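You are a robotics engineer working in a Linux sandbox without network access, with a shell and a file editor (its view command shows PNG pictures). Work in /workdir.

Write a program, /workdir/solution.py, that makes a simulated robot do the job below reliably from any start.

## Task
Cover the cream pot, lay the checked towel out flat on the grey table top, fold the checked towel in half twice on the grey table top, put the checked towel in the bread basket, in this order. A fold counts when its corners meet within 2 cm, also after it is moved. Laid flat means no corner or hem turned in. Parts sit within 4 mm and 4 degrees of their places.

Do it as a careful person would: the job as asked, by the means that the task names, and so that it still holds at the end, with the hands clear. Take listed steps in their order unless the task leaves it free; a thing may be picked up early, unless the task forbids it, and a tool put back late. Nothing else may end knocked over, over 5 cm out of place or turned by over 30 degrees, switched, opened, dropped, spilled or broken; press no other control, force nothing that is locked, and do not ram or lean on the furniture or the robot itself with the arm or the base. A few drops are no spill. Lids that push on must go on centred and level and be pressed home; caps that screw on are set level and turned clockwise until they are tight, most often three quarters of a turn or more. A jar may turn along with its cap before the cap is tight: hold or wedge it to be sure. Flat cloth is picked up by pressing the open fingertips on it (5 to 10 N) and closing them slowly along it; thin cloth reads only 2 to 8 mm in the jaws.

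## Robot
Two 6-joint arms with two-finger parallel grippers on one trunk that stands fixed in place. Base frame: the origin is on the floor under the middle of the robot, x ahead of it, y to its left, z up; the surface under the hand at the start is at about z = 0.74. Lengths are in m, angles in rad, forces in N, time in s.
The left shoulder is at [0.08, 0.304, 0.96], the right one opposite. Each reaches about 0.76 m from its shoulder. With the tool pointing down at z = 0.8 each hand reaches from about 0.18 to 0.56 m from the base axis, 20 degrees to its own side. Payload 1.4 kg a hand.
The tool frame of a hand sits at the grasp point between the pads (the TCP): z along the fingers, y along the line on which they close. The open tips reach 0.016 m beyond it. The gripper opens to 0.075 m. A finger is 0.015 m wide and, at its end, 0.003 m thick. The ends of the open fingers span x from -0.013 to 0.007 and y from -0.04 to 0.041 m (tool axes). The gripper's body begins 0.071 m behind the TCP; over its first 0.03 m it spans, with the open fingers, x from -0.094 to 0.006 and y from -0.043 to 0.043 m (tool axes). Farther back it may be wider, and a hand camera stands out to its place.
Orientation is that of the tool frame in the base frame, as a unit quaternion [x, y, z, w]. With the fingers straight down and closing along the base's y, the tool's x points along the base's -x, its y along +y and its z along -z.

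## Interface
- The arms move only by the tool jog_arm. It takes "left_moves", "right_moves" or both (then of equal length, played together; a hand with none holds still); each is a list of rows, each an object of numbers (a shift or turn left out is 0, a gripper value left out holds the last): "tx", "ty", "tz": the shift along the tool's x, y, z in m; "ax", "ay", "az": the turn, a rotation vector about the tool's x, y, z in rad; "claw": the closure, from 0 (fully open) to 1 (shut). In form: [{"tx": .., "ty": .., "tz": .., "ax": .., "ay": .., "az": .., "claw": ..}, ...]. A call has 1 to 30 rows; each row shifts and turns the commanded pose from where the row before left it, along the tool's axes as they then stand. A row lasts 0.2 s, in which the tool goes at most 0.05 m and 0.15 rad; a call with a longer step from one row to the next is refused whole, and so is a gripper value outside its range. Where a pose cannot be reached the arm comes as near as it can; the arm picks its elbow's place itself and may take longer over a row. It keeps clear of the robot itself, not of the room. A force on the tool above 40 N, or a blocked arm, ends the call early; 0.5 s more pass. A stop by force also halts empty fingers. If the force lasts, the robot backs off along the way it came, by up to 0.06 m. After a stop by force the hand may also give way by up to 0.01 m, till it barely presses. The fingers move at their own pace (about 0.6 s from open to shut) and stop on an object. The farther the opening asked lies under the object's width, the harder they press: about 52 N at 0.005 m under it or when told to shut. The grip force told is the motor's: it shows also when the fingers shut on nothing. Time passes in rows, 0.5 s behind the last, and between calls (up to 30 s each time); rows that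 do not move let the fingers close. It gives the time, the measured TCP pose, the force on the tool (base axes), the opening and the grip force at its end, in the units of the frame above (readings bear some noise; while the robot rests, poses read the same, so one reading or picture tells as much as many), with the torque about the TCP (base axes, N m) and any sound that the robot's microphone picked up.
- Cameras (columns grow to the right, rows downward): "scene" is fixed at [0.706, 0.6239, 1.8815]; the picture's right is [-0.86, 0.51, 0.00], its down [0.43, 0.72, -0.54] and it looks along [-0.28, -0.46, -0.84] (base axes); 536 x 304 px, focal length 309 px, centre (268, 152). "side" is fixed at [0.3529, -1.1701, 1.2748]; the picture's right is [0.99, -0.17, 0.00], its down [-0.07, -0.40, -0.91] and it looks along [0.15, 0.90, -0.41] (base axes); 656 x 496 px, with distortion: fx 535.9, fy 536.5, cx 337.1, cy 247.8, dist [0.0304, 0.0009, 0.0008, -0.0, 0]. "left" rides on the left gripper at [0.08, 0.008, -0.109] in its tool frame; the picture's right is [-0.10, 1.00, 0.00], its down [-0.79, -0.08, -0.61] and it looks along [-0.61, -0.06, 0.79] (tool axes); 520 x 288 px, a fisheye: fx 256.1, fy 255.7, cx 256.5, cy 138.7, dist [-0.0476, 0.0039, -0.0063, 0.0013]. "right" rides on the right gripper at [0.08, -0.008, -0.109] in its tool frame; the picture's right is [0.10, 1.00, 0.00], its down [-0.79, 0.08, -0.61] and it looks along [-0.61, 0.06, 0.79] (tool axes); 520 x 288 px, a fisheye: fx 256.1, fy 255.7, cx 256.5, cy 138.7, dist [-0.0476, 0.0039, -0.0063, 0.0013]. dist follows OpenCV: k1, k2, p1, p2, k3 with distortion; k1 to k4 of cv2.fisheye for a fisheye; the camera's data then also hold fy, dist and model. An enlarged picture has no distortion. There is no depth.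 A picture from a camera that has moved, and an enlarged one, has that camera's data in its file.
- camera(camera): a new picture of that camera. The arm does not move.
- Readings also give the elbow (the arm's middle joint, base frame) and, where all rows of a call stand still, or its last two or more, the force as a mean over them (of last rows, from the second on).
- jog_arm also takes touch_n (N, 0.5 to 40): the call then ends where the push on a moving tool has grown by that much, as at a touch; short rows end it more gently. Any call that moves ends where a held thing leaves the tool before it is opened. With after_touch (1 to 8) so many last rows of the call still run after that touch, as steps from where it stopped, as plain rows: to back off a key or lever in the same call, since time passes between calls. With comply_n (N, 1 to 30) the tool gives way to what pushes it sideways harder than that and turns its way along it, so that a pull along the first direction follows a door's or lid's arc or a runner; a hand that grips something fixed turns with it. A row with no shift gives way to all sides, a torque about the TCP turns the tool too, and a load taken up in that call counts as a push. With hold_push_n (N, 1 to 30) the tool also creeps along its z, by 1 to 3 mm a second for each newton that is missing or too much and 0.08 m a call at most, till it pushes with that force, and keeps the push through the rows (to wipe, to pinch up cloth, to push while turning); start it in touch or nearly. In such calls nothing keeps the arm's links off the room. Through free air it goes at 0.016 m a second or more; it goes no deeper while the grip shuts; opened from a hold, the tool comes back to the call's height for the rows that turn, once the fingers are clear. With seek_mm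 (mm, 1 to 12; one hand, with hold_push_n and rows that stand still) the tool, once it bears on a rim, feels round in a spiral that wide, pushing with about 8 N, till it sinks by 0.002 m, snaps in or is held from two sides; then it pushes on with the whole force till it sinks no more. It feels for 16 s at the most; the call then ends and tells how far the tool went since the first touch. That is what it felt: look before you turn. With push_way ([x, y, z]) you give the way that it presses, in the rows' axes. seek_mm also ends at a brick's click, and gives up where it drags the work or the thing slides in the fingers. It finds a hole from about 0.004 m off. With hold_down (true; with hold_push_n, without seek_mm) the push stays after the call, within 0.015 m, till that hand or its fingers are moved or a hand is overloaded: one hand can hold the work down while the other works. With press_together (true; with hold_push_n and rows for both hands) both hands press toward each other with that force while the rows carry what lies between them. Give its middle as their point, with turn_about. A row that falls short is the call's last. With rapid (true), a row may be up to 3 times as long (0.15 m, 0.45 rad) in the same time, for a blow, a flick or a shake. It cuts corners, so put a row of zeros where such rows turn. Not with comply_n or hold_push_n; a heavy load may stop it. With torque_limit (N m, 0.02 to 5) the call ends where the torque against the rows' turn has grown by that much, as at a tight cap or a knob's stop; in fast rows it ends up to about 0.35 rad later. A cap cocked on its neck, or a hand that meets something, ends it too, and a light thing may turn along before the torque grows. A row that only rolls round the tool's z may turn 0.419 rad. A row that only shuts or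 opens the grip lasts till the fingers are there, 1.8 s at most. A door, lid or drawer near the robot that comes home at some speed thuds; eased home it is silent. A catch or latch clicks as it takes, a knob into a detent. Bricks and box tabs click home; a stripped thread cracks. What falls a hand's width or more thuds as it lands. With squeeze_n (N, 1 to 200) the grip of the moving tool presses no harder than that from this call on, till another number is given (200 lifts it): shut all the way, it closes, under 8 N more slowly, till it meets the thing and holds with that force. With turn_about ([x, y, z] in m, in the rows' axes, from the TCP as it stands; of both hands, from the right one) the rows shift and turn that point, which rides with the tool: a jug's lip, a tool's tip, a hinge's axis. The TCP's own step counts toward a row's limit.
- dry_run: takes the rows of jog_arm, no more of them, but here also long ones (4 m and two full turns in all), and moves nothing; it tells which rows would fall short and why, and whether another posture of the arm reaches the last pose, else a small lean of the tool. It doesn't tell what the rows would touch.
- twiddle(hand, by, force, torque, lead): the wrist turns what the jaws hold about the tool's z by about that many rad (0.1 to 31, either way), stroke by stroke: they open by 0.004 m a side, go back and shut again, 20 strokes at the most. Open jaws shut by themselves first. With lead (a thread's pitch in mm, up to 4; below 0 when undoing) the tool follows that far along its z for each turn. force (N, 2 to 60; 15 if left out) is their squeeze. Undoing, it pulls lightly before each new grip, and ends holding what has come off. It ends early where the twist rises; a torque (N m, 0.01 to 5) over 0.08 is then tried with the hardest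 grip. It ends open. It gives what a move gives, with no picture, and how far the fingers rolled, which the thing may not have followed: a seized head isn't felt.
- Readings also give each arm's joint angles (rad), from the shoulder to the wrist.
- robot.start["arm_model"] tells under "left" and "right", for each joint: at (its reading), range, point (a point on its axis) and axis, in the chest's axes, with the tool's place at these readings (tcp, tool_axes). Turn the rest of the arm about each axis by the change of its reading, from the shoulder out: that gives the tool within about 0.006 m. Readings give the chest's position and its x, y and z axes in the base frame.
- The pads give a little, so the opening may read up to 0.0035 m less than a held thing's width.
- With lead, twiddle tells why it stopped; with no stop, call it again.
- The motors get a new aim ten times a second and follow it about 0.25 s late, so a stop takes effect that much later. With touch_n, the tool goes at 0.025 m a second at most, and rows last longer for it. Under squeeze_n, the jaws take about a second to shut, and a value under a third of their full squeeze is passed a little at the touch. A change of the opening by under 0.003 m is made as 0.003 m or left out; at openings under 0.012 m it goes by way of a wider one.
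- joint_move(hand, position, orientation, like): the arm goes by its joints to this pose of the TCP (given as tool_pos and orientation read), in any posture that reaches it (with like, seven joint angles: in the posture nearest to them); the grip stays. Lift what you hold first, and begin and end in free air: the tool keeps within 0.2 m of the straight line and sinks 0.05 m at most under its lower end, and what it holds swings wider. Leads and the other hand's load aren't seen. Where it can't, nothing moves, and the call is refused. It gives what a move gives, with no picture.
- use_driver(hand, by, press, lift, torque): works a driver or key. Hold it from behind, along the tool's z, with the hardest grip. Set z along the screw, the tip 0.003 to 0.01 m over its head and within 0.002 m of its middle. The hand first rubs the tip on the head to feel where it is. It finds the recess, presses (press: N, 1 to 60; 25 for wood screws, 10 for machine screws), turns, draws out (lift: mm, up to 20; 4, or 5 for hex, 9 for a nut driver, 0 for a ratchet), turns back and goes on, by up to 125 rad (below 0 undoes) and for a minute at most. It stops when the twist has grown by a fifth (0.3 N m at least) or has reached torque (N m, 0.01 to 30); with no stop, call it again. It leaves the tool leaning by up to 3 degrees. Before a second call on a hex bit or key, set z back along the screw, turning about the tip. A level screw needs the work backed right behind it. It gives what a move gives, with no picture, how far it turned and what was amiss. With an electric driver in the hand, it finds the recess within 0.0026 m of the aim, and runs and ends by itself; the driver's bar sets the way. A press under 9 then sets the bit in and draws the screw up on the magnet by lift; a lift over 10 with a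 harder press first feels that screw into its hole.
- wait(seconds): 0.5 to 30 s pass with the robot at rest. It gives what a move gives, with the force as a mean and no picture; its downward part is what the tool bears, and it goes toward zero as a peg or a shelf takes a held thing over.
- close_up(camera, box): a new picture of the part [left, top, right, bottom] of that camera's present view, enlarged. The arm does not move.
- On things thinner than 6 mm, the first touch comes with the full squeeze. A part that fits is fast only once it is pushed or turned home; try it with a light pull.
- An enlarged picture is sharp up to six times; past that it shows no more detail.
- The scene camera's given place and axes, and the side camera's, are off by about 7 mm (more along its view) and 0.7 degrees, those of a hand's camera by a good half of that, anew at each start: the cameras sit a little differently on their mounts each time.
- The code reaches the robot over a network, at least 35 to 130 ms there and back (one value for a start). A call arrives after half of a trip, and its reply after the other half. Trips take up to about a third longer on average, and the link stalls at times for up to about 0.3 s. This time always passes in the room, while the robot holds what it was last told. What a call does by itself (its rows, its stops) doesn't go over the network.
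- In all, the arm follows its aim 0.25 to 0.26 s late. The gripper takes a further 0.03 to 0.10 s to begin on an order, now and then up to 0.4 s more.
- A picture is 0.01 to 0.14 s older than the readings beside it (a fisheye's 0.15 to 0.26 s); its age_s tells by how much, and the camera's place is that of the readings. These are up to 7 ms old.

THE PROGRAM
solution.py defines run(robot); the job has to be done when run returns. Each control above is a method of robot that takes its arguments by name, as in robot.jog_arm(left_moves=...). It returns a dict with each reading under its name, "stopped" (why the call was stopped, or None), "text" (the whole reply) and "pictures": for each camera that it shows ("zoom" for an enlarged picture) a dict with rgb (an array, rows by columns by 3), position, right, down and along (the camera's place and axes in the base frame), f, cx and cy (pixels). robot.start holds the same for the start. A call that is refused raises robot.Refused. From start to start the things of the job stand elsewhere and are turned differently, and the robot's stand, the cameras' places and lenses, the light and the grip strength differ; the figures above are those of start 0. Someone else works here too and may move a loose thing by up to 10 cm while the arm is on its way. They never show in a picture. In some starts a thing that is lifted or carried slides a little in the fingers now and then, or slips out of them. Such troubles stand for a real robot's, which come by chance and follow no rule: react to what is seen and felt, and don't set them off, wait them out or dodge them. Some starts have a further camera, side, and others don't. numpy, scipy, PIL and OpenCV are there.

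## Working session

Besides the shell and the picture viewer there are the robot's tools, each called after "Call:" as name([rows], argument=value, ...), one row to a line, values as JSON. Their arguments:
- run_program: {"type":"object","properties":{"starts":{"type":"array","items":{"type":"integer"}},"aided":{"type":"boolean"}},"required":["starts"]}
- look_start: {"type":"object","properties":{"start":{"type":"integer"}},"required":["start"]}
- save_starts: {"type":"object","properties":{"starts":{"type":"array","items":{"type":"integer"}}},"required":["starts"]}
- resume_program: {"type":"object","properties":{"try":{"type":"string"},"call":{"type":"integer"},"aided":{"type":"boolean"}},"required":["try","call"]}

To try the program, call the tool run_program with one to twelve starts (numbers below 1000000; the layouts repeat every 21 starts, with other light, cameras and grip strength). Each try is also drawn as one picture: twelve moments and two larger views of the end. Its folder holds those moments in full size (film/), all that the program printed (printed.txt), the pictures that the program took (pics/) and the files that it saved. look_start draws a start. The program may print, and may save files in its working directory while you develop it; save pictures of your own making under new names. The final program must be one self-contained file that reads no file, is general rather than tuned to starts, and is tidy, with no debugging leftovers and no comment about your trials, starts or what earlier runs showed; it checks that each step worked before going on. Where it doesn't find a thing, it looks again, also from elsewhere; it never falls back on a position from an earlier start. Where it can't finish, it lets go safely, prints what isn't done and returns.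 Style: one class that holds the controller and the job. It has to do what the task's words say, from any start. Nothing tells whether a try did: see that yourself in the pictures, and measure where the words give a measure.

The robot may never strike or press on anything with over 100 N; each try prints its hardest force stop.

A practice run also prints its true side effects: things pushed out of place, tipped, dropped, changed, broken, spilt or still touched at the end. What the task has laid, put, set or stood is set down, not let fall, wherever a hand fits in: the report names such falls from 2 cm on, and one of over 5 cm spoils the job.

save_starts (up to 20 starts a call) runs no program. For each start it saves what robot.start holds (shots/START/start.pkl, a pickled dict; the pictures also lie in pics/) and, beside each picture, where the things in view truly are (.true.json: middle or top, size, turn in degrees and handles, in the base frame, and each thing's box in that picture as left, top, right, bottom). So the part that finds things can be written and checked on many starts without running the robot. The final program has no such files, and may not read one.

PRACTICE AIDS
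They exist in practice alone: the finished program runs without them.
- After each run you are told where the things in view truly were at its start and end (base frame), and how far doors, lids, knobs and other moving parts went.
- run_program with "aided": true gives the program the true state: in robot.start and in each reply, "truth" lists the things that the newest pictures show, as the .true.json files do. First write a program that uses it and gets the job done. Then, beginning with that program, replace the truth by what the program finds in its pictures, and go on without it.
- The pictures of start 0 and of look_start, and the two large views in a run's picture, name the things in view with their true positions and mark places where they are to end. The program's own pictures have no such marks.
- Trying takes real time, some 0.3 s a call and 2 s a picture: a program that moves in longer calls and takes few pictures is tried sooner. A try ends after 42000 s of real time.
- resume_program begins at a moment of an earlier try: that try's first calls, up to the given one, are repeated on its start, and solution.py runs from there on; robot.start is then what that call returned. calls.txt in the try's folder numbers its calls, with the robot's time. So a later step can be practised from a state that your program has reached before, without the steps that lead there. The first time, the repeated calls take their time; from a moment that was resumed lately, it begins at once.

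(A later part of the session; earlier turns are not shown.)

```bash
cd /workdir; cat src/50_fold.py; cat src/devtail.py
```

```text
    # ------------------------------------------------------------------ folding the towel and putting it away

    def frame_of(self, towel):
        """The middle of the rectangle round the towel, and the steps from there to its far and its left side."""
        box = self.rectangle_of(towel)[0]
        ahead, aside = sorted((box[1:3] - box[:2]) / 2, key=lambda step: -abs(unit(step) @ way(self.table_turn)))
        return box.mean(0), ahead * np.sign(ahead @ way(self.table_turn)), aside * np.sign(aside @ across(way(self.table_turn)))

    @staticmethod
    def reach_of(towel, point, direction):
        """How far the stripes that run in a direction go on from a point."""
        steps, aside = np.arange(0, 0.3, CELL / 2), np.linspace(-0.5, 0.5, 20, endpoint=False) * CHECK
        band = point + steps[:, None, None] * direction + aside[:, None] * across(direction)
        swing = abs(on_map(towel.blue, band) @ np.exp(2j * np.pi * aside / CHECK)) * on_map(towel.mask, band).any(1)
        return steps[swing > 0.45 * np.median(swing[swing > 0])].max()

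    @staticmethod
    def course(origin, direction, heading, steps):
        """Places along a line, from rows of the distance, the height and the fingers' backward slant."""
        return [slanted(origin + distance * direction, height, heading, -slant * direction) for distance, height, slant in steps]

    def trail(self, courses, gap=0.035):
        """Lift the cloth clear of the table, trail it out along its course and let it go."""
        self.move({hand: [np.r_[self.place[hand][:2], course[0][2], self.place[hand][3:]]] for hand, course in courses.items()}, pace=0.03)
        self.note("shot2", "lifted")
        self.move({hand: course[:1] for hand, course in courses.items()}, pace=0.03, rest=4)
        self.check_hold(courses)
        self.note("shot2", "hangs")
        self.move({hand: course[1:] for hand, course in courses.items()}, pace=0.02, rest=1)
        self.check_hold(courses)
        self.note("shot2", "down")
        self.let_go(courses, gap)

    @staticmethod
    def phase_of(blue, mask, point, direction):
        """The swing of a map's blueness with the checks along a direction, near a point, as a complex number."""
        offsets = GRID[mask] - point[:2]
        weights = np.exp(-(norm(offsets) / 0.035)**2) + 1e-12
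        swing = blue[mask] - np.average(blue[mask], weights=weights)
        return np.average(swing * np.exp(-2j * np.pi * (offsets @ direction) / CHECK), weights=weights)

    def midway(self, towel, point, direction, length):
        """The middle of the cloth, so long in a direction, on a line through a point, judged by the hems that show."""
        middles = []
        for step in (direction, -direction):
            end = point + self.reach_of(towel, point, step) * step
            beyond = end + np.outer([0.008], step) + np.outer([-0.02, 0, 0.02], across(step))
            if on_map(towel.seen, beyond).all() and (abs(self.on_table(beyond)) < TABLE_HALF).all():
                middles.append(end - (length / 2 + 0.004) * step)
        return np.mean(middles or [point], 0)

    def crease_of(self, towel, along, direction, length, insets):
        """The cloth's middle line, which runs between two rows of checks, with a point so far in from each of its ends."""
        def on_line(point):
            return point + self.miss(crease, towel.blue, towel.mask, point) * direction

        middle = self.frame_of(towel)[0]
        line = [self.midway(towel, middle + share * along, direction, length) for share in np.linspace(-0.7, 0.7, 7)]
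        border = np.exp(1.33j * np.sign(sum(self.phase_of(towel.blue, towel.mask, point, direction).imag for point in line)))
        crease = SimpleNamespace(direction=direction, border=border, mask=towel.mask, ends=[])
        self.note("aim", [round(1000 * float(self.miss(crease, towel.blue, towel.mask, point))) for point in line])
        for points, outward, inset in zip((line[4:], line[:3]), (unit(along), -unit(along)), insets):
            point = on_line(np.median(points, 0))
            crease.ends.append(on_line(point + (self.reach_of(towel, point, outward) - inset) * outward))
        return crease

    def miss(self, crease, blue, mask, point):
        """How far a crease lies from a point, by the checks on a map."""
        return -np.angle(self.phase_of(blue, mask, point, crease.direction) / crease.border) * CHECK / (2 * np.pi)

    def pinch_crease(self, crease, points):
        """Press the fingertips down on both sides of a crease, look that they are evenly placed, and pinch it up."""
        def press_miss(hand):
            view = self.look(hand)
            blue, seen = self.mapped(view, self.blueness(view), self.fingertips(hand)[2])
            return self.miss(crease, blue, seen & crease.mask, self.fingertips(hand))

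        unsure = places = {hand: self.grasp_place(hand, point, across(crease.direction), 0.15) for hand, point in points.items()}
        self.hover(places, CREASE_BITE)
        for tries_left in range(3, -1, -1):
            self.press(unsure, 0.0012, 3)
            misses = {hand: press_miss(hand) for hand in unsure}
            self.note("misses", {hand: round(1000 * off, 1) for hand, off in misses.items()})
            unsure = {hand: shifted(places[hand], 0.6 * off * crease.direction) for hand, off in misses.items() if abs(off) > 0.0035}
            if not unsure or not tries_left:
                break
            places.update(unsure)
            self.nudge({hand: 0.045 * UP for hand in unsure}, 0.025)
            self.move({hand: [shifted(place, rise=0.02)] for hand, place in unsure.items()})
        self.level(places)
        crease.floor = np.mean([self.fingertips(hand)[2] for hand in places])
        if not self.gather(places, CREASE_BITE, 0.03):
            raise RuntimeError("the jaws do not catch the crease")
        self.note("ridge", *places)

    def fold_lengthwise(self, towel):
        """Pinch up the middle of both short hems and trail the two halves out, one on the other. Returns the strip."""
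        ahead, aside = self.frame_of(towel)[1:]
        crease = self.crease_of(towel, aside, unit(ahead), TOWEL_SHORT, (0.016, 0.016))
        self.pinch_crease(crease, dict(zip(HANDS, crease.ends)))
        apart = norm(self.fingertips("left") - self.fingertips("right"))
        travel = min(0.23, -0.02 - self.abreast(0.29))
        centre = np.clip(self.on_table(np.array([0.4, 0.05]))[1], self.basket_edge + 0.29, 0.33)
        steps = [(share * travel, height, slant) for share, height, slant in
                 ((0, 0.172, 0), (0, 0.15, 0), (0.3, 0.13, 0.08), (0.55, 0.097, 0.2), (0.88, 0.045, 0.54), (1, 0.022, 0.6))]
        self.trail({hand: self.course(self.spot(-0.02, centre + apart / 2 * SIDE[hand]), -way(self.table_turn),
                                      self.table_turn + np.pi / 2 * np.sign(self.place[hand][3] - self.table_turn), steps) for hand in HANDS})
        return self.checked(self.overlook(centre), TOWEL_LONG, TOWEL_SHORT / 2)

    def take_ridge(self, towel):
        """Raise a ridge across the strip from its first crease, where a pinch moves both layers, and take it at the open hems."""
        def place_on_ridge(point):
            place = self.grasp_place("left", point, ahead, 0.15)
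            if place is None:
                raise RuntimeError("the towel lies out of reach")
            return place

        ahead, aside = self.frame_of(towel)[1:]
        crease = self.crease_of(towel, ahead, unit(aside), TOWEL_LONG, (0.05, 0.012))
        self.park("right")
        self.pinch_crease(crease, {"left": crease.ends[1]})
        near, ahead = self.place["left"].copy(), unit(ahead)
        self.move({"left": [shifted(near, 0.006 * ahead, 0.036), shifted(near, rise=0.003)]}, pace=0.02)
        self.note("shot2", "raised")
        self.grip(["left"], 0.06)
        inner = crease.ends[0]
        self.move({"left": [shifted(near, rise=0.05), shifted(place_on_ridge(inner + 0.03 * ahead), rise=0.085)]}, pace=0.03, rest=2)
        towel = self.towel_in([self.look("left", WIDE_BOX)])
        hem = np.mean([self.reach_of(towel, inner + side * crease.direction, ahead) for side in (-0.06, 0.06)])
        far = place_on_ridge(inner + (hem - 0.026) * ahead)
        self.note("hem", round(hem, 3), inner, far, round(crease.floor, 4))
        self.move({"left": [shifted(far, rise=0.06), shifted(far, rise=crease.floor - TABLE_Z + 0.013)]}, pace=0.025)
        self.settle(["left"], 0.0015, 3)
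        self.note("ridge", "left")
        self.grip(["left"], 0)
        self.note("shot2", "gripped", self.opening("left"))
        self.check_hold(["left"])

    def fold_across(self, towel):
        """Lift the strip by its middle and draw both ends up over the table's left edge, which keeps them from turning under.

        Held at the open hems, the cloth hangs and trails askew. Returns the packet.
        """
        self.take_ridge(towel)
        skew, lean = 0.48, self.place["left"][4]
        travel = max(0.3, TABLE_HALF[1] - self.on_table(np.array([0.4, 0.08]))[1])
        edge = max(-0.22, self.abreast(0.3))
        slope = min(np.tan(skew), (-0.07 - edge) / travel)
        steps = ((-0.06, 0.27, 0), (-0.06, 0.1, 0), (0.02, 0.08, 0.3), (0.14, 0.04, 0.85), (travel, 0.022, 1))
        course = [place_at(self.spot(edge + slope * max(inward, 0), TABLE_HALF[1] - inward), height,
                           self.table_turn + share * (np.arctan(slope) - skew), lean + (1 - share) * skew, 0.6 * share) for inward, height, share in steps]
        self.move({"left": [np.r_[self.place["left"][:2], course[0][2:]]]}, pace=0.03)
        self.trail({"left": course})
        return self.checked(self.overlook(TABLE_HALF[1] - travel + 0.08), TOWEL_LONG / 2, TOWEL_SHORT / 2)

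    def checked(self, towel, long, short):
        """Pass a folded towel on if it is no bigger than it should be: a layer whose corner is off stands out."""
        box = self.rectangle_of(towel)[0]
        excess = np.sort(norm(box[1:3] - box[:2])) - [short, long]
        self.note("folded", towel, excess)
        if excess.max() > 0.05 or excess.min() < -0.02:
            raise RuntimeError("the corners of the fold do not meet")
        return towel

    def scoop(self, towel):
        """Slide the right hand's lower finger under the last crease and shut the jaws on all four layers."""
        middle, ahead, aside = self.frame_of(towel)
        inward = unit(aside)
        crease = middle - inward * self.reach_of(towel, middle, -inward)
        start = place_at(crease - 0.003 * inward - 0.004 * unit(ahead), 0.018, bearing(ahead), 0, 1.1)
        self.move({"right": [self.raised("right"), shifted(start, rise=0.1), shifted(start, rise=0.02)]}, claw=0.47)
        self.settle(["right"], 0.0025, 2)
        self.nudge({"right": -0.026 * UP})
        self.nudge({"right": np.r_[0.052 * inward, 0]}, 0.005, touch_n=18)
        self.grip(["right"], 0)
        self.note("scooped", self.opening("right"))
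        self.check_hold(["right"])
        self.move({"right": [place_at(crease, 0.07, start[3], 0, 0.8)]}, pace=0.025)

    def put_in_basket(self, towel):
        """Draw the packet by its crease in a bend over the basket's rim, so that its corners trail all the way."""
        self.park("left")
        self.confirm_basket()
        self.scoop(towel)
        along = way(self.basket[2])
        course = [place_at(self.basket[:2] + ahead * along + aside * across(along), height, self.basket[2] + heading, 0, cant)
                  for ahead, aside, height, heading, cant in
                  ((0.12, 0.26, 0.12, 0.3, 0.4), (0.165, 0.12, 0.14, 0.1, 0.3), (0.165, 0, 0.15, -0.4, 0.3), (0.11, -0.06, 0.15, -1.1, 0.4),
                   (0.02, -0.04, 0.11, -1.6, 0.5), (-0.07, 0, 0.03, -1.57, 0.4))]
        for part in (course[:2], course[2:4], course[4:]):
            self.move({"right": part}, pace=0.025)
            self.note("shot2", "drawn")
        self.check_hold(["right"])
        self.let_go(["right"], 0.03)
        towel = self.checked(self.towel_in([self.view_down("right", self.basket, 0.22)]), TOWEL_LONG / 2, TOWEL_SHORT / 2)
        self.note("in basket", self.off_basket(towel.points).max())
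        if self.off_basket(towel.points).max() > 0.01:
            raise RuntimeError("the towel does not lie in the basket")

    def confirm_basket(self):
        """Look at the basket anew, since it may have been moved."""
        views = [self.look("scene")]
        for swing in (-0.6, 0.6, 0):
            self.regard("right", at_height(self.basket, TABLE_Z), 0.26, swing)
            views.append(self.look("right"))
        if not self.find_basket(views):
            raise RuntimeError("the basket is not to be seen")

    # ------------------------------------------------------------------ the whole job

    def lid_sits(self):
        hand = min(HANDS, key=lambda hand: norm(self.pot[:3] - SHOULDER[hand]))
        self.park(OTHER[hand])
        sits = self.inspect_pot(hand) and self.covered()
        self.park(hand)
        return sits

    def come_to_rest(self):
        """Lower whatever a hand still holds, let it go and take both hands clear."""
        for hand in HANDS:
            self.take_stock(hand)
            with contextlib.suppress(*SETBACKS):
                if self.holds(hand):
                    self.move({hand: [place_at(self.place[hand], 0.03, *self.place[hand][3:])]}, pace=0.02, touch_n=12)
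            with contextlib.suppress(*SETBACKS):
                self.give_up_hold(hand)

    def work(self):
        """Take the steps in their order, and start over where one goes wrong."""
        self.survey()
        for _ in range(5):
            self.done = 0
            self.cover_pot()
            self.done = 1
            self.note("COVERED")
            towel = self.flatten()
            self.done = 2
            self.note("FLAT")
            try:
                towel = self.fold_across(self.fold_lengthwise(towel))
                self.done = 3
                self.put_in_basket(towel)
                if self.lid_sits():
                    return
            except SETBACKS as setback:
                self.note("TROUBLE", setback)
                self.recover()
        raise RuntimeError("the towel does not come out neatly")

    def run(self):
        try:
            self.work()
            print("The job is done.")
        except (*SETBACKS, self.robot.Refused) as setback:
            self.come_to_rest()
            print(f"Not done: {', '.join(STEPS[self.done:])} ({setback}).")


# ======== development harness
import pickle, sys, time, traceback
np.set_printoptions(precision=3, suppress=True, linewidth=200)
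class Logged:
    def __init__(s, robot):
        s._r = robot; s.start = robot.start; s.Refused = robot.Refused; s.log = [('start', {}, robot.start)]; s.th = {}; s.t0 = time.time(); s.t = 0
        s.note(robot.start)
    def note(s, r):
        for t in r.get('truth', []): s.th[t['name']] = t
        s.t = r.get('time_s', s.t)
    def __getattr__(s, n):
        def f(**k):
            try: r = getattr(s._r, n)(**k)
            except s.Refused as e:
                s.say('REFUSED', n, list(k), str(e)[:200])
                if 'push_way' not in k: raise RuntimeError('refused')
                k.pop('push_way')
                try: r = getattr(s._r, n)(**k)
                except s.Refused: k.pop('hold_push_n'); r = getattr(s._r, n)(**k)
            s.log.append((n, k, r)); s.note(r)
            odd = [q + ': ' + str(v)[:150] for q, v in r.items() if 'reach' in q or q == 'stopped' and v or 'sound' in q or 'heard' in q]
            if odd: s.say('!!', *odd)
            return r
        return f
    def say(s, *a): print('[%d %.0fs %.0fr]' % (len(s.log) - 1, s.t, time.time() - s.t0), *a, flush=True)
    def towel(s, tag=''):
        t = s.th.get('checked towel')
        if t: s.say(tag, 'towel', np.array(t['own_corners']).tolist(), t['lies_open'], t['top_z']); return np.array(t['own_corners'])
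def dev_zoom(J, cam, P, rad):
    if cam not in J.robot.start.get('pictures', {}): v = J.look(cam)
    else: v = J.view_of(cam, J.robot.start['pictures'][cam])
    H, W = v['rgb'].shape[:2]; u = project(v, P); d = rad * v['f'] / norm(np.array(P) - v['position']); u = np.clip(u, 5, [W - 5, H - 5])
    return J.look(cam, [int(max(0, u[0] - d)), int(max(0, u[1] - d)), int(min(W, u[0] + d)), int(min(H, u[1] + d))])
def packed(log):
    pack = lambda p: {**p, 'rgb': cv2.imencode('.jpg', p['rgb'][..., ::-1], [cv2.IMWRITE_JPEG_QUALITY, 96, cv2.IMWRITE_JPEG_SAMPLING_FACTOR, cv2.IMWRITE_JPEG_SAMPLING_FACTOR_444])[1].tobytes()}
    return [(n, k, {**r, 'pictures': {c: pack(p) for c, p in r.get('pictures', {}).items()}}) for n, k, r in log]
def run(robot):
    out = sys.stdout; sys.stdout = open('out.txt', 'w'); R = Logged(robot)
    try: experiment(R)
    except Exception: traceback.print_exc(file=sys.stdout); print(traceback.format_exc()[-80:], file=out)
    finally: R.say('end'); sys.stdout.close(); sys.stdout = out; pickle.dump(packed(R.log), open('log.pkl', 'wb'))
```

```bash
cd /workdir; cat src/40_towel.py
```

```text
    # ------------------------------------------------------------------ handling cloth

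    def grasp_place(self, hand, point, along, leeway=1.2):
        """The place on the table whose jaws close most nearly across a direction, with little lean; None if out of reach."""
        outward = bearing(point - SHOULDER[hand][:2])
        choices = []
        for offset, flip, lean in itertools.product(np.arange(-12, 13) * 0.1, (0, np.pi), np.arange(-12, 19) * 0.05):
            roll = wrap(bearing(along) + flip + offset - outward)
            cost = 2 * abs(offset) + 0.7 * abs(lean) + 0.1 * abs(roll) + max(abs(roll) - 1.6, 0)
            if abs(offset) <= leeway and abs(roll) < JOINT_HIGH[5] + 0.3:
                choices.append((cost, outward + roll, lean))
        for _, heading, lean in sorted(choices):
            clear = outside(self.board, BOARD_HALF, point + np.outer([-0.028, 0.028], across(way(heading)))).min() > 0.006
            if clear and all(self.orientation(hand, place_at(point, height, heading, lean), 0) is not None for height in (-0.035, 0.04)):
                return place_at(point, 0, heading, lean)
        return None

    def hover(self, places, width):
        """Bring the open hands over their places on the table."""
        if any(place is None for place in places.values()):
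            raise RuntimeError("the towel lies out of reach")
        self.move({hand: [self.raised(hand), shifted(place, rise=0.11), shifted(place, rise=0.02)] for hand, place in places.items()},
                  claw=1 - width / FULL_OPENING)

    def press(self, places, within=0.0025, tries=2):
        """Set the fingertips down on the table from just over their places."""
        self.settle(places, within, tries)
        # The soft arm slides outward as it presses, so it aims a little toward its shoulder.
        self.nudge({hand: np.r_[0.005 * unit(SHOULDER[hand][:2] - place[:2]), -0.03] for hand, place in places.items()})

    def bear(self, paths, claw=None):
        """Follow poses while the fingertips press on the table with a steady force."""
        down = np.mean([-UP @ path[0][1] for path in paths.values()], 0)
        self.follow(paths, claw, hold_push_n=8, push_way=unit(down).tolist())

    def unevenness(self, hand):
        """Which fingertip bears the load, from -1 to 1 along the line on which they close."""
        force, torque = (np.array(self.state[hand + key]) @ self.reading(hand)[1] for key in ("_force", "_ft_torque"))
        return np.clip((torque[0] + FINGERTIP[2] * force[1]) / min(force[2], -3) / (self.opening(hand) / 2 + 0.002), -1, 1)

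    def level(self, hands):
        """Roll the pressing hands till both fingertips bear."""
        rolls = dict.fromkeys(hands, 0.0)
        for _ in range(4):
            paths = {}
            for hand, roll in rolls.items():
                position, axes = self.aimed[hand]
                rolled = axes @ turn([roll, 0, 0])
                paths[hand] = [(position + (axes - rolled) @ FINGERTIP, rolled)] * 2
            self.bear(paths)
            rolls = {hand: -0.016 * self.unevenness(hand) for hand in hands}
            if max(map(abs, rolls.values())) < 0.007:
                return

    def gather(self, places, width, rise):
        """Shut the pressing fingertips and lift them. Tells whether they caught cloth."""
        closure = 1 - width / FULL_OPENING
        try:
            self.bear({hand: [self.aimed[hand]] * 3 for hand in places}, [closure, closure, 1])
            self.move({hand: [shifted(place, rise=rise)] for hand, place in places.items()}, pace=0.02)
        except RuntimeError:
            return False
        self.note("pinched", {hand: round(self.opening(hand), 4) for hand in places})
        return all(map(self.holds, places))

    def pinch(self, hand, place, width=FULL_OPENING):
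        self.hover({hand: place}, width)
        self.press({hand: place})
        return self.gather({hand: place}, width, 0.05)

    def holds(self, hand):
        return 0.0011 < self.opening(hand) < 0.025

    def check_hold(self, hands):
        if not all(map(self.holds, hands)):
            raise RuntimeError("the towel has slipped from the jaws")

    def can_take(self, hand, corner):
        return self.grasp_place(hand, corner.tip + INSET * corner.inward, corner.inward, 0.9) is not None

    def corner_place(self, hand, corner, least=INSET):
        """The place for pinching a corner as near its tip as can be, and the opening for it."""
        for inset in least + np.arange(4) * 0.005:
            place = self.grasp_place(hand, corner.tip + inset * corner.inward, corner.inward)
            if place is not None:
                return place, min(2 * inset + 0.01, FULL_OPENING)
        raise RuntimeError("the towel lies out of reach")

    def take_corner(self, hand, corner, least=INSET):
        """Look at a corner from close by and pinch it. Returns the corner as it looked."""
        for inset in least + np.array([0, 0.003, 0.009]):
            self.move({hand: [self.raised(hand), shifted(self.corner_place(hand, corner, inset)[0], rise=0.13)]}, claw=0, rest=2)
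            corner = self.same_corner(self.towel_in([self.look(hand, WIDE_BOX)]), corner)
            self.note("corner", hand, corner.tip, round(corner.likeness, 2))
            if self.pinch(hand, *self.corner_place(hand, corner, inset)):
                self.backward[hand] = corner.inward @ way(self.place[hand][3]) < 0
                return corner
        raise RuntimeError("the jaws do not catch the corner")

    def take_hem(self, hem):
        """Pinch both corners of a hem, the first giving slack for the second."""
        first = max(HANDS, key=lambda hand: norm(hem.corners[hand].tip - SHOULDER[hand][:2]))
        second = OTHER[first]
        self.take_corner(first, hem.corners[first])
        self.move({first: [shifted(self.place[first], 0.025 * unit(hem.corners[second].tip - hem.corners[first].tip), -0.02)]})
        self.take_corner(second, hem.corners[second])
        self.check_hold(HANDS)

    def let_go(self, hands, gap=0.045):
        """Open the jaws and draw the fingers back off the cloth."""
        self.settle(hands, 0.004, 1)
        self.note("setting", *hands)
        self.grip(hands, gap)
        backs = {hand: -0.045 * self.orientation(hand, self.place[hand])[:, 2] for hand in hands}
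        self.move({hand: [shifted(self.place[hand], back[:2], back[2] + rise) for rise in (0, 0.06)] for hand, back in backs.items()}, pace=0.025)

    def give_up_hold(self, hand):
        """Open the jaws and take the hand away, first from the trunk if it is near."""
        self.grip([hand], FULL_OPENING)
        if self.place[hand][0] < 0.24:
            self.nudge({hand: np.array([0.03, 0, 0.01])})
        self.park(hand)

    def set_down(self, hand):
        """Lower what a hand trails onto the free part of the table and leave it there."""
        aside = np.clip(self.on_table(self.place[hand])[1], self.basket_edge + 0.15, TABLE_HALF[1] - 0.08)
        self.move({hand: [self.station(hand, self.lane, aside, 0.03)]})
        self.let_go([hand], 0.06)
        self.park(hand)

    def recover(self):
        """After a setback: set down on the table what the hands hold, and take them clear."""
        holder = next((hand for hand in HANDS if self.holds(hand) and self.place[hand][2] > TABLE_Z + 0.08), None)
        for hand in HANDS:
            if hand != holder:
                self.give_up_hold(hand)
        if holder:
            self.trail_out(holder, CORNER_HANG)
            self.set_down(holder)

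    # ------------------------------------------------------------------ laying the towel out flat

    def span_places(self, ahead, centre, height, apart, trailing=0.0):
        """Places of both hands with the towel between them; its corners point inward, or by an angle toward the robot."""
        places = {}
        for hand in HANDS:
            place = self.station(hand, ahead, centre + apart / 2 * SIDE[hand], height, SIDE[hand] * (np.pi * self.backward[hand] - np.pi / 2 - trailing))
            # The wrists reach high up only with the fingers leaning forward.
            place[4:] = np.interp(height, [0.1, 0.39], [0, 0.55]) * way(self.table_turn - place[3])
            places[hand] = place
        return places

    def stretch(self, most=0.6):
        """Hang the towel between the hands and draw them apart till it is taut, or so far at most. Returns how far apart they are."""
        def distance():
            return norm(self.fingertips("left") - self.fingertips("right"))

        centre = min(self.centre, self.on_table(np.array([0.4, 0.1]))[1])
        apart = np.clip(distance() - 0.02, 0.3, most - 0.04)
        ends = self.span_places(-0.13, centre, 0.38, apart)
        middle = (self.place["left"][:2] + self.place["right"][:2] + ends["left"][:2] + ends["right"][:2]) / 4
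        line = unit(unit(self.place["left"][:2] - self.place["right"][:2]) + across(way(self.table_turn)))
        self.move({hand: [place_at(middle + apart / 2 * SIDE[hand] * line, 0.24, (self.place[hand][3] + ends[hand][3]) / 2), ends[hand]]
                   for hand in HANDS}, pace=0.04)
        with contextlib.suppress(RuntimeError):
            self.move({hand: [place] for hand, place in self.span_places(-0.13, centre, 0.38, most).items()}, pace=0.012, touch_n=9)
        self.check_hold(HANDS)
        self.note("stretched", round(distance(), 3))
        return distance()

    def lay(self, apart, course, yaws=(0, 0)):
        """Swing the towel, hanging between both hands, through (ahead, height) pairs, one to a row; yaws are for the hands low and high."""
        centre = min(self.centre, TABLE_HALF[1] - 0.035 - apart / 2)
        steps = [self.span_places(ahead, centre, height, apart - 0.01, np.interp(height, [0.04, 0.15], yaws)) for ahead, height in course]
        self.move({hand: [steps[0][hand]] for hand in HANDS}, pace=0.03, rest=5)
        self.check_hold(HANDS)
        self.note("hanging")
        self.move({hand: [step[hand] for step in steps[1:]] for hand in HANDS}, pace=0.148, rest=1, rapid=True)
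        self.check_hold(HANDS)

    def lay_toward(self, apart):
        """Draw the hanging towel toward the robot, so that its lower hem stays behind and lies free."""
        self.lay(apart, [(self.board_edge - 0.013, 0.335), (-0.09, 0.29), (-0.19, 0.2), (-0.25, 0.11), (-0.25, 0.03)])

    def lay_away(self, apart, hang=HEM_HANG, yaws=(0.75, 0.6)):
        """Swing the hanging towel toward the robot and, while it trails, lay it out up to the board."""
        end = self.board_edge - 0.036
        back = max(end - 0.232, self.abreast(0.225))
        swing = [(0.24, hang + 0.08), (0.14, hang + 0.08), (0, hang + 0.08), (0.02, hang + 0.055), (0.06, hang - 0.03), (0.11, 0.55 * hang), (0.165, 0.3 * hang)]
        self.lay(apart, [(back + ahead, height) for ahead, height in swing] + [(end - 0.04, 0.045), (end - 0.018, 0.036), (end, 0.03)], yaws)

    def trail_out(self, hand, hang):
        """Lift the towel, which hangs by so much from one hand, and trail it out along the table to that hand's side."""
        side, limit = SIDE[hand], TABLE_HALF[1] - 0.04
        tail = np.clip(self.on_table(np.array([0.4, -0.18 * side]))[1], self.basket_edge + 0.08, limit - 0.05)
        head = min(tail + 0.48 * side, limit)
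        height = np.sqrt(max((hang - 0.04)**2 - (head - tail)**2, 0.08**2))
        self.move({hand: [np.r_[self.place[hand][:2], max(self.place[hand][2], TABLE_Z + 0.3), self.place[hand][3:]],
                          self.station(hand, self.lane, tail + 0.1 * side, hang + 0.03), self.station(hand, self.lane, tail, hang + 0.03),
                          self.station(hand, self.lane, tail + 0.08 * side, hang - 0.025), self.station(hand, self.lane, head, height)]})
        return head

    def draw_out(self, hand, hang):
        """Trail the towel out with one hand and find its tail with the other."""
        other = OTHER[hand]
        head = self.trail_out(hand, hang)
        self.check_hold([hand])
        self.move({other: [self.station(other, self.lane - 0.08, head - 0.44 * SIDE[hand], 0.3, 0)]}, claw=0, rest=2)
        towel = self.towel_in([self.look(other, WIDE_BOX)])
        self.note("shot", "tail")
        return self.outermost(towel, towel.points, SIDE[other] * across(way(self.table_turn)))

    def take_heap(self, hand, towel):
        """Pinch the towel somewhere near its middle."""
        for aside in (0.05, -0.05, 0):
            towel = self.towel_in([self.view_down(hand, towel.points.mean(0))])
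            depth = ndimage.distance_transform_edt(towel.mask)[towel.mask] * CELL
            points = towel.points[depth > min(0.045, 0.8 * depth.max())]
            point = points[norm(points - towel.points.mean(0) - [0, aside]).argmin()]
            if self.pinch(hand, self.grasp_place(hand, point, point - SHOULDER[hand][:2])):
                return
        raise RuntimeError("the jaws do not catch the towel")

    def take_any_corner(self, towel, doubt):
        """Take a corner that shows, or else draw the towel out till one does. Returns the hand that has it."""
        def nearer(point):
            return "left" if point[1] > -0.02 else "right"

        corners = [corner for corner in towel.corners if corner.likeness > 0.3 + doubt and self.can_take(nearer(corner.tip), corner)]
        corner = max(corners, key=lambda corner: corner.likeness, default=None)
        hand = nearer(corner.tip if corner else towel.points.mean(0) + [0, 0.1])
        self.park(OTHER[hand])
        if corner is None:
            self.take_heap(hand, towel)
            corner = self.draw_out(hand, HEAP_HANG)
            self.set_down(hand)
            hand = OTHER[hand]
        self.take_corner(hand, corner)
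        return hand

    def take_apex(self, hand, apart):
        """Lay down the stretched towel and move one hand on to the corner that trails on its side."""
        side, held = SIDE[hand], OTHER[hand]
        self.lay_away(apart, np.interp(apart, [HEM_SPAN, DIAGONAL_SPAN], [HEM_HANG - 0.03, DIAGONAL_HANG]), (0, 0))
        self.let_go([hand])
        over = self.station(hand, max(-0.24, self.abreast(0.28)), self.on_table(self.place[held])[1] + 0.5 * side, 0.28, -1.2 * side)
        self.move({hand: [self.raised(hand), over]}, claw=0, rest=2)
        towel = self.towel_in([self.look(hand, WIDE_BOX)])
        self.note("shot", "apex")
        beyond = towel.points[norm(towel.points - self.place[held][:2]) > 0.34]
        if not len(beyond):
            raise RuntimeError("the towel's corner is not in view")
        return self.take_corner(hand, self.same_corner(towel, self.outermost(towel, beyond, -way(self.table_turn - 0.35 * side))))

    def open_up(self, held):
        """From a corner in one hand, change holds till a long hem is stretched between both. Returns how far apart they are."""
        apart = 0.0
        for _ in range(5):
            hand = OTHER[held]
            if apart < LEAST_SPAN:
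                self.give_up_hold(hand)
                self.take_corner(hand, self.draw_out(held, CORNER_HANG))
                apart = self.stretch()
            likeness, apart = self.take_apex(hand, apart).likeness, self.stretch()
            if LEAST_SPAN < apart < HEM_SPAN:
                return apart
            # A tail is often tucked under, so the hand that surely has a corner keeps it.
            held, apart = (hand, apart) if likeness > 0.4 else (held, 0.0)
        raise RuntimeError("the towel does not open")

    def long_hems(self, towel):
        """Pairs of corners between which a long hem lies on top, the likeliest first."""
        hems = []
        for pair in itertools.combinations(towel.corners, 2):
            left, right = sorted(pair, key=lambda corner: -self.on_table(corner.tip)[1])
            length, along = norm(left.tip - right.tip), unit(left.tip - right.tip)
            inward = across(along) * np.sign(across(along) @ (left.inward + right.inward))
            strip = np.linspace(left.tip - 0.04 * along, right.tip + 0.04 * along, 30) + 0.025 * inward
            aligned = (on_map(towel.weave * towel.mask, strip) * np.exp(-4j * bearing(along))).real.mean()
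            score = aligned - 4 * abs(length - TOWEL_LONG) + 0.15 * (left.likeness + right.likeness)
            if score > 0.3 and -0.11 < length - TOWEL_LONG < 0.03 and self.can_take("left", left) and self.can_take("right", right):
                hems.append(SimpleNamespace(score=score, corners={"left": left, "right": right}, far=inward @ way(self.table_turn) < 0,
                                            clean=min(left.likeness, right.likeness) > 0.3 and length > TOWEL_LONG - 0.03))
        return sorted(hems, key=lambda hem: -hem.score)

    def side_corners(self, towel, sign):
        """The towel's two far corners or, with sign -1, its two near ones, each under the hand on its side."""
        ahead = way(self.table_turn)
        return {hand: self.outermost(towel, towel.points, sign * ahead + SIDE[hand] * across(ahead)) for hand in HANDS}

    def is_flat(self, towel):
        """Whether the towel shows its whole size and its hems their whole length."""
        far, near = self.side_corners(towel, 1), self.side_corners(towel, -1)
        ring = np.array([corner.tip for corner in (far["left"], far["right"], near["right"], near["left"])])
        short = [TOWEL_LONG, TOWEL_SHORT] * 2 - norm(ring - np.roll(ring, -1, 0))
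        self.note("flat?", round(towel.area, 3), short, self.rectangle_of(towel)[1], self.on_table(ring)[:, 0])
        return towel.area > 0.98 and abs(short).max() < 0.02

    def smooth(self, towel):
        """Drag the near ends of the towel's sides out with a fingertip each. Tells whether any lagged."""
        far, near = self.side_corners(towel, 1), self.side_corners(towel, -1)
        hem, places, drags = far["left"].tip - far["right"].tip, {}, {}
        if towel.area < 0.8 or abs(norm(hem) - TOWEL_LONG) > 0.03 or not all(
                any(norm(corner.tip - end.tip) < 0.02 for corner in towel.corners) for end in near.values()):
            return False
        for hand, corner in near.items():
            back, inward = across(unit(hem)), -SIDE[hand] * unit(hem)
            home = far[hand].tip + (TOWEL_SHORT + 0.006) * back
            side = way(bearing(corner.inward) + SIDE[hand] * np.pi / 4)
            for up in np.arange(0.03, 0.11, 0.01) if 0.014 < norm(home - corner.tip) < 0.11 else ():
                start = corner.tip + up * side - 0.025 * SIDE[hand] * across(side)
                drag = home - up * back + 0.025 * inward - start
                drag += 0.006 * unit(drag)
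                place = self.grasp_place(hand, start + drag, back)
                if place is not None and (abs(self.on_table(place)) < TABLE_HALF - 0.012).all():
                    places[hand], drags[hand] = shifted(place, -drag), np.r_[drag, 0]
                    break
        if places:
            self.note("smooth", {hand: (places[hand], drags[hand]) for hand in places})
            self.hover(places, 0)
            self.press(places, 0.004, 1)
            self.bear({hand: [(self.aimed[hand][0] + share * drag, self.aimed[hand][1]) for share in np.r_[0, np.linspace(0, 1, 10), 1]]
                       for hand, drag in drags.items()})
            self.note("dragged", {hand: (self.fingertips(hand) - places[hand][:3], self.state[hand + "_force"]) for hand in places})
            for hand in places:
                self.take_stock(hand)
            self.lift(places, 0.06)
        return bool(places)

    def flatten(self):
        """Lay the towel toward the robot, which frees its far hem, and out again by that hem, till it lies flat."""
        swings, strokes, setbacks = 1, 0, 0
        for _ in range(30):
            towel = self.find_towel()
            self.note("laid")
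            if self.is_flat(towel):
                return towel
            hems = self.long_hems(towel) if setbacks < 2 else []
            ready = [hem for hem in hems if hem.far and hem.clean and (swings == 0 or swings < 3 and towel.area > 0.85)]
            self.note("ROUND", round(towel.area, 2), [(round(hem.score, 2), hem.far, hem.clean) for hem in hems], [round(c.likeness, 2) for c in towel.corners])
            try:
                strokes = (strokes + 1) * (strokes < 2 and self.smooth(towel))
                if strokes:
                    continue
                if hems:
                    self.take_hem((ready or hems)[0])
                    hand, apart = "right", self.stretch(HEM_SPAN)
                else:
                    hand, apart = self.take_any_corner(towel, 0.4 * setbacks), 0.0
                if apart < LEAST_SPAN:
                    ready, apart = [], self.open_up(hand)
                self.note("LAY", round(apart, 3), "away" if ready else "toward")
                (self.lay_away if ready else self.lay_toward)(apart)
                self.let_go(HANDS)
                # Hems on a towel that shows only half its size may be those of two layers.
                swings, setbacks = (swings + 1) * bool(ready), (setbacks + 1) * (bool(hems) and towel.area < 0.56)
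            except SETBACKS as setback:
                self.note("TROUBLE", setback)
                setbacks += 1
                self.recover()
        raise RuntimeError("the towel does not lie flat")
```

```bash
cd /workdir; cat src/30_sight.py; cat tmp/h5.py; cat tmp/g4.py; cat tmp/e8.py; cat tmp/base.py; cat tmp/pp.py
```

```text
    # ------------------------------------------------------------------ seeing the towel

    def hidden(self, view, for_cloth=False):
        """The pixels of a hand's view that show its own gripper or, when looking for cloth, the pot."""
        height, width = view["rgb"].shape[:2]
        if view["camera"] not in HANDS:
            return np.zeros((height, width), np.uint8)
        position, axes = view["tool"]
        lines = sight_lines(view, np.stack(np.meshgrid(np.arange(width), np.arange(height)), -1)) @ view["axes"].T @ axes
        lens = (view["position"] - position) @ axes
        hits = lens + lines * (FINGERTIP[2] - lens[2]) / np.maximum(lines[..., 2:], 0.01)
        back, aside = 0.01 - hits[..., 0], abs(hits[..., 1]) - view["opening"] / 2
        mask = ((back > 0) & (aside > -0.004 - 0.1 * back) & (aside < 0.009 + 1.25 * back) | (back > 0.09)).astype(np.uint8)
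        if for_cloth and (self.pot[:3] - view["position"]) @ view["axes"][:, 2] > 0.06:
            mask |= silhouette(view, round_body(((0.046, -0.06), (0.046, 0.01), (0.02, 0.04)), self.pot))
        return mask

    def from_above(self, views):
        """A map of the table's log colours, less those of its bare top, and where they were seen."""
        points = at_height(GRID, TABLE_Z)
        inside = (abs(self.on_table(GRID)) < TABLE_HALF + 0.03).all(-1)
        colours, nearest = np.zeros(points.shape, np.float32), np.full(inside.shape, 0.8)
        for view in views:
            pixels = project(view, points).astype(np.float32)
            logs = np.log(cv2.GaussianBlur(view["rgb"].astype(np.float32), (0, 0), 1.2) + 6)
            logs = cv2.remap(logs, pixels, None, cv2.INTER_LINEAR, borderMode=cv2.BORDER_REPLICATE)
            seen = inside & (cv2.remap(1 - self.hidden(view, True), pixels, None, cv2.INTER_NEAREST) > 0)
            seen &= logs.max(-1) > np.median(logs[seen]) - 0.9
            blue = logs[..., 2] - logs[..., 0]
            change = cv2.blur(abs(blue - cv2.blur(blue, (15, 15))), (9, 9))
            bare = seen & (change <= np.percentile(change[seen], 15))
            distance = norm(points - view["position"])
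            better = seen & (distance < nearest)
            colours[better], nearest[better] = logs[better] - np.median(logs[bare], axis=0), distance[better]
        return colours, nearest < 0.8

    def towel_in(self, views):
        """The towel's outline on the map, with its area, its corners and the lie of its checks."""
        colours, seen = self.from_above(views)
        tint, blue = colours @ [0.75, -2, 1.25], colours @ [-1, 0, 1]
        stripes = cv2.morphologyEx(((tint > 0.05) & (blue > 0.02)).astype(np.uint8), cv2.MORPH_OPEN, disc(0.002))
        white = (blue < -0.04) & (blue > -0.3) & (colours[..., 0] > -0.1) & (cv2.dilate(stripes, disc(0.016)) > 0)
        top = (abs(self.on_table(GRID)) < TABLE_HALF - 0.003).all(-1)
        mask = (cv2.morphologyEx(stripes * top, cv2.MORPH_CLOSE, disc(0.014)) | white) * top
        mask = cv2.morphologyEx(cv2.morphologyEx(mask, cv2.MORPH_CLOSE, disc(0.004)), cv2.MORPH_OPEN, disc(0.002))
        labels = ndimage.label(ndimage.binary_fill_holes(mask))[0]
        votes = np.bincount(labels[(blue > 0.3) & (labels > 0)], minlength=1)
        if votes.max() < 40:
            raise RuntimeError("the towel is not in view")
        mask = labels == votes.argmax()
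        along, both, aside = (ndimage.gaussian_filter(np.clip(tint, -0.1, 0.3), 2.5, order) for order in ((2, 0), (1, 1), (0, 2)))
        bend = (along - aside + 2j * both) * mask
        weave = ndimage.gaussian_filter(bend**2, 6) / (ndimage.gaussian_filter(abs(bend)**2, 6) + 1e-7)
        towel = SimpleNamespace(mask=mask, seen=seen, colours=colours, blue=blue, weave=weave, points=GRID[mask],
                                area=mask.sum() * CELL**2 / (TOWEL_LONG * TOWEL_SHORT))
        towel.corners = self.corners_of(towel)
        return towel

    def corners_of(self, towel):
        """The points of an outline, each with its tip, the way into the cloth and how like a hemmed corner it is."""
        window = disc(0.03).astype(np.float32)
        share = cv2.filter2D((towel.mask | ~towel.seen).astype(np.float32), -1, window / window.sum())
        share = np.where(towel.mask & ~ndimage.binary_erosion(towel.mask), share, 1)
        corners = []
        for index in np.argwhere((share < 0.39) & (share == ndimage.minimum_filter(share, 21))):
            tip = GRID[tuple(index)]
            inward = unit(towel.points[norm(towel.points - tip) < 0.04].mean(0) - tip)
            weave = on_map(towel.weave, tip + np.outer([0.025, 0.04, 0.055], inward)).mean()
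            likeness = -(weave * np.exp(-4j * bearing(inward))).real - 10 * max(abs(share[tuple(index)] - 0.26) - 0.02, 0)
            free = self.off_basket(tip) > 0.025 and (abs(self.on_table(tip + 0.02 * inward)) < TABLE_HALF).all()
            if free and all(norm(corner.tip - tip) > 0.02 for corner in corners):
                corners.append(SimpleNamespace(tip=tip, inward=inward, likeness=likeness))
        return corners

    def overlook(self, aside=None):
        """Look across the working part of the table, each hand from its own side."""
        aside, views = self.centre if aside is None else aside, []
        limits = self.on_table(np.array([[0.4, -0.46], [0.4, 0.48]]))[:, 1]
        for lean in (-0.05, 0.33):
            self.move({hand: [self.raised(hand), self.station(hand, -0.19, np.clip(aside + 0.22 * SIDE[hand], *limits), 0.3, -1.4 * SIDE[hand], lean)]
                       for hand in HANDS}, claw=0, rest=2)
            views += [self.look(hand, WIDE_BOX) for hand in HANDS]
        return self.towel_in(views)

    def view_down(self, hand, point, distance=0.2):
        """A hand's wide picture of the table round a point."""
        self.regard(hand, at_height(point, TABLE_Z), distance)
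        return self.look(hand, WIDE_BOX)

    def find_towel(self):
        """Look for the towel on the working part of the table and, failing that, in the basket and farther out."""
        with contextlib.suppress(RuntimeError):
            return self.overlook()
        views = []
        for hand, point in (("right", self.basket), ("right", self.spot(0, 0)), ("left", self.spot(0.05, 0.35))):
            self.park(OTHER[hand])
            views.append(self.view_down(hand, point, 0.25))
        return self.towel_in(views)

    @staticmethod
    def outermost(towel, points, direction):
        """The one of some points of the towel that lies farthest in a direction, taken as a corner."""
        tip = points[(points @ direction).argmax()]
        return SimpleNamespace(tip=tip, inward=unit(towel.points[norm(towel.points - tip) < 0.04].mean(0) - tip), likeness=0)

    def same_corner(self, towel, corner):
        """A corner as a new look at the towel shows it."""
        found = [seen for seen in towel.corners if norm(seen.tip - corner.tip) < 0.05]
        if found:
            return min(found, key=lambda seen: norm(seen.tip - corner.tip))
        near = towel.points[norm(towel.points - corner.tip) < 0.08]
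        if len(near) < 200:
            raise RuntimeError("the corner is not where it was")
        return self.outermost(towel, near, -corner.inward)

    @staticmethod
    def rectangle_of(towel):
        """The corners of the rectangle round the towel, and how far the cloth stays off each."""
        box = cv2.boxPoints(cv2.minAreaRect(towel.points.astype(np.float32))).astype(float)
        return box, np.array([norm(towel.points - corner).min() for corner in box])

def pairs(C): return [mm(C[a]-C[b]) for a,b in ((0,3),(1,2),(0,1),(2,3))]
def shot(J,R,tag,P,rad=.12,cams=('side',)):
    for cam in cams: dev_zoom(J,cam,P,rad)
    C=fresh(J,R); R.say(tag,pairs(C),'top',R.th['checked towel']['top_z'],J.fingertips('left'),round(J.opening('left'),4))
def experiment(R):
    J,s=restore(R); J.note=lambda *a:None; h='left'; P=np.array([.4,0,.77])
    near=place_at([.319,.001],0,-.005); ahead=np.array([1.,0]); J.place[h]=shifted(near,rise=.02)
    J.move({h:[shifted(near,.006*ahead,V['lift']),shifted(near,V.get('dx',0)*ahead,V['rel'])]},pace=.02); shot(J,R,'raised',P)
    J.grip([h],.06); inner=np.array([.431,.001])
    J.move({h:[shifted(near,rise=V['rel']+.06),shifted(J.grasp_place(h,inner+.03*ahead,ahead,.15),rise=V['rel']+.06)]},pace=.03,rest=2); shot(J,R,'free',P,cams=('side','scene'))
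    t=J.towel_in([J.look(h,WIDE_BOX)]); hem=np.mean([J.reach_of(t,inner+[0,s],ahead) for s in (-.07,.07)])
    far=J.grasp_place(h,inner+(hem-V.get('inset',.024))*ahead,ahead,.15); R.say(hem,far)
    J.move({h:[shifted(far,rise=.045)]},pace=.025,claw=1-V['w']/FULL_OPENING); J.settle([h],.0015,3); J.look(h); J.nudge({h:(V['z']-.045)*UP}); R.say(J.fingertips(h)); J.settle([h],.003,1); J.look(h); shot(J,R,'over',P)
    J.grip([h],0); shot(J,R,'gripped',P)
    J.move({h:[place_at(far,.27,far[3],far[4]+.48)]},pace=.03,rest=2); shot(J,R,'hang',P+[0,0,.1],.2,('scene',))
def pairs(C): return [mm(C[a]-C[b]) for a,b in ((0,3),(1,2),(0,1),(2,3))]
def watch(J,R):
    base=J.note
    def note(*a):
        if a[0]=='folded':
            towel=a[1]; C=fresh(J,R); R.say('FOLDED',round(towel.area,3),(a[2]*1000).round(1),'GAP',pairs(C),'OUT',mm(R.th['checked towel']['corners']))
            dev_zoom(J,'scene',at_height(towel.points.mean(0),.75),.27 if towel.area>.4 else .17); return
        if a[0]=='ridge':
            for h in a[1:]: J.look(h)
            R.say('RIDGE',[round(J.opening(h),4) for h in a[1:]],[J.fingertips(h) for h in a[1:]]); R.towel(); return
        if a[0]=='shot2':
            R.say(*a); H=[J.fingertips(h) for h in HANDS if J.holds(h)]
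            if H:
                P=np.mean(H,0); P[2]=(P[2]+.74)/2
                for cam in ('side','scene'):
                    if cam in R.start['pictures']: dev_zoom(J,cam,P,.2)
            R.say('  gaps',pairs(fresh(J,R)),[J.fingertips(h) for h in HANDS if J.holds(h)]); return
        base(*a)
    J.note=note
def experiment(R):
    J,s=restore(R); watch(J,R)
    t=J.overlook(J.on_table(np.array([.4,0]))[1])
    if t.area>.7: t=J.fold_lengthwise(t)
    if t.area>.4: t=J.fold_across(t)
    if V.get('stop'): return
    J.put_in_basket(t)
class Late(Exception): pass
def pairs(C): return [((C[a]-C[b])*1000).round().astype(int).tolist() for a,b in ((0,3),(1,2),(0,1),(2,3))]
def experiment(R):
    J=setup(R); n=layout(R); J.inset2={0:.04,15:.02,18:.055,4:.02,8:.04,2:.055,1:.02,6:.04,9:.055,12:.02,13:.04,14:.055}.get(n,.04); R.say('layout',n,J.inset2); base=J.note
    def note(*a):
        if a[0]=='folded':
            towel=a[1]; C=fresh(J,R); R.say('FOLDED',round(towel.area,3),(a[2]*1000).round(1),'GAP',pairs(C))
            if J.off_basket(towel.points.mean(0))>0:
                m,ahead,aside=J.frame_of(towel)
                if towel.area>.4:
                    for h in HANDS: J.park(OTHER[h]); J.view_down(h,m+SIDE[h]*.75*aside,.14)
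                else: J.park('right'); J.view_down('left',m,.17)
            dev_zoom(J,'scene',at_height(towel.points.mean(0),.75),.27 if towel.area>.4 else .17)
            return
        if a[0]=='ridge':
            for h in a[1:]: J.look(h)
            R.say('RIDGE',[round(J.opening(h),4) for h in a[1:]],[J.fingertips(h) for h in a[1:]]); R.towel(); return
        if a[0]=='shot2' and a[1]!='hangs': return
        if a[0]=='hanging': return
        base(*a)
        if a[0]=='flat?':
            C=fresh(J,R); R.say('  TRUE sides',(norm(C-np.roll(C,1,0))*1000).round(),'z',((C[:,2]-.74)*1000).round(),'x',(J.on_table(C)[:,0]*1000).round())
        if a[0]=='COVERED': keep(J)
        if a[0]=='ROUND' and R.t>LIMIT: raise Late()
    J.note=note
    try:
        J.work(); R.say('DONE'); J.survey=lambda:None; J.cover_pot=lambda:None
        while R.t<LIMIT-200: J.work(); R.say('DONE')
    except Late: pass
LIMIT=560
LAYOUTS={0: [0.564, 0.436, 0.345, -0.363], 1: [0.595, 0.196, 0.45, -0.518], 2: [0.734, 0.29, 0.483, -0.496], 3: [0.275, 0.726, 0.716, 0.027], 4: [0.647, 0.035, 0.401, -0.687], 5: [0.607, 0.198, 0.441, -0.519], 6: [0.656, 0.304, 0.441, -0.395], 7: [0.681, 0.192, 0.45, -0.525], 8: [0.641, 0.042, 0.395, -0.688], 9: [0.695, 0.303, 0.41, -0.423], 10: [0.6, 0.283, 0.445, -0.453], 11: [0.622, 0.21, 0.439, -0.56], 12: [0.605, 0.341, 0.373, -0.436], 13: [0.579, 0.261, 0.391, -0.447], 14: [0.693, 0.396, 0.41, -0.324], 15: [0.497, 0.336, 0.304, -0.402], 16: [0.645, 0.432, 0.44, -0.322], 17: [0.695, 0.179, 0.441, -0.586], 18: [0.593, 0.278, 0.345, -0.514], 19: [0.643, 0.276, 0.379, -0.512], 20: [0.655, 0.297, 0.413, -0.448]}
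def layout(R):
    k=np.array(R.th['sour cream lid']['centre'][:2]+R.th['basket']['top'][:2]); return min(LAYOUTS,key=lambda s:norm(k-LAYOUTS[s]))
def setup(R):
    J=TowelJob(R)
    def note(*a):
        R.say(*a); th=R.th
        if a[0]=='table' and 'grey table top' in th: T=th['grey table top']; R.say('  ERR',(a[1]-np.r_[T['top'][:2],np.radians(T['yaw']+90)])*[1000,1000,57.3])
        if a[0]=='basket' and 'basket' in th: T=th['basket']; R.say('  ERR',(a[1]-np.r_[T['top'][:2],np.radians(T['yaw']+90)])*[1000,1000,57.3])
        if a[0] in('inspected','lid held') and 'sour cream lid' in th: R.say('  TRUE',th['sour cream pot']['centre'],th['sour cream lid']['centre'],th['sour cream lid']['tilt'])
        if a[0] in('hanging','laid','TROUBLE','shot','shot2'):
            P=at_height(J.spot(-0.17,J.centre),0.8)
            if a[0]=='shot2':
                H=[J.fingertips(h) for h in HANDS if J.holds(h)]; P=np.mean(H,0) if H else np.mean(fresh(J,R),0); P[2]=(P[2]+.74)/2
            dev_zoom(J,'side' if a[0] in('shot2','hanging') and 'side' in R.start['pictures'] and not(a[0]=='shot2' and P[1]<-.3 and P[1]*R.start['pictures']['side']['position'][1]>0) else 'scene',P,0.4 if a[0]!='shot2' else 0.25); R.towel()
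        if a[0]=='setting':
            for h in a[1:]: R.say(h,J.fingertips(h))
    J.note=note
    return J
def gaps(R,tag,pairs):
    C=R.towel(); R.say('GAP',tag,[((C[a]-C[b])*1000).round().tolist() for a,b in pairs])
def fresh(J,R):
    if not any(t['name']=='checked towel' for t in R.log[-1][2].get('truth',[])): J.look('scene')
    return np.array(R.th['checked towel']['own_corners'])
KEYS='joint_error base_error mount table_middle table_turn pot lid basket basket_edge board board_edge centre lane'.split()
def keep(J): pickle.dump({k:getattr(J,k) for k in KEYS},open('job.pkl','wb'))
def restore(R):
    now=R.wait(seconds=0.5); R.camera(camera='scene'); t0=R.start['time_s']
    s=min(STATES,key=lambda s:min(abs(t-t0)+1000*norm(np.array(p)-now['left_tool_pos']) for t,p in STATES[s][2])); st,d,_=STATES[s]
    R.start={**st,'pictures':{c:{**p,'rgb':np.zeros(p['rgb'],np.uint8)} for c,p in st['pictures'].items()}}
    J=setup(R); J.__dict__.update(d); J.state=now
    if J.board is None: J.board=np.r_[J.spot(J.board_edge+.047,.355),J.table_turn]; J.lane=max(-.17,J.abreast(.35))
    keep(J); pickle.dump(R.start,open('start.pkl','wb'))
    for h in HANDS: J.take_stock(h)
    R.say('restored',s); return J,s
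def true(J,R):
    t=next((t for t in R.log[-1][2].get('truth',[]) if t['name']=='checked towel'),None)
    if t is None: J.look('scene'); t=R.th['checked towel']
    return np.array(t['own_corners'])
def mm(x): return (np.array(x)*1000).round().astype(int).tolist()
def cant_of(J,h,d):
    y=J.pose(h)[1][:,1]; return round(float(np.degrees(y[2]*np.sign(y[:2]@d))),1)
def hold(J,hands,claws,force,**k):
    down=np.mean([-UP@J.aimed[h][1] for h in hands],0)
    J.follow({h:[J.aimed[h]]*len(claws) for h in hands},claws,hold_push_n=force,push_way=unit(down).tolist(),**k)
def shut(J,places,w,force,steps=1,end=0.):
    c=1-w/FULL_OPENING; hold(J,places,[c]*(2 if force<9 else 5)+list(np.linspace(c,1-end/FULL_OPENING,steps+1)[1:]),force)
def undo(J,places,w,force=7):
    J.move({h:[shifted(p,rise=-.008)] for h,p in places.items()},pace=.012)
    J.follow({h:[J.aimed[h]] for h in places},1-min(w+.004,.075)/FULL_OPENING)
    J.move({h:[shifted(p,rise=.03)] for h,p in places.items()},pace=.02)
def lever(J,h):
    """where the load bears, along the tool's y, from the fingertips' middle"""
    ax=J.pose(h)[1]; F=np.array(J.state[h+'_force'])@ax; T=np.array(J.state[h+'_ft_torque'])@ax
    return (T[0]+FINGERTIP[2]*F[1])/min(F[2],-3)
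def roll(J,h,a):
    p,ax=J.aimed[h]; new=ax@turn([a,0,0]); return (p+(ax-new)@FINGERTIP,new)
def level(J,R,hands,w,force,n=4,gain=.018):
    c=1-w/FULL_OPENING; hold(J,hands,[c]*3,force)
    for _ in range(n):
        im={h:np.clip(lever(J,h)/(w/2+.002),-1,1) for h in hands}; R.say('  level',{h[0]:(round(im[h],2),J.state[h+'_force'][2],round(float(np.degrees(J.pose(h)[1][2,1])),1)) for h in hands})
        if max(map(abs,im.values()))<.3: break
        down=np.mean([-UP@J.aimed[h][1] for h in hands],0)
        J.follow({h:[roll(J,h,-gain*im[h]*(abs(im[h])>.15))]*2 for h in hands},hold_push_n=force,push_way=unit(down).tolist())
```

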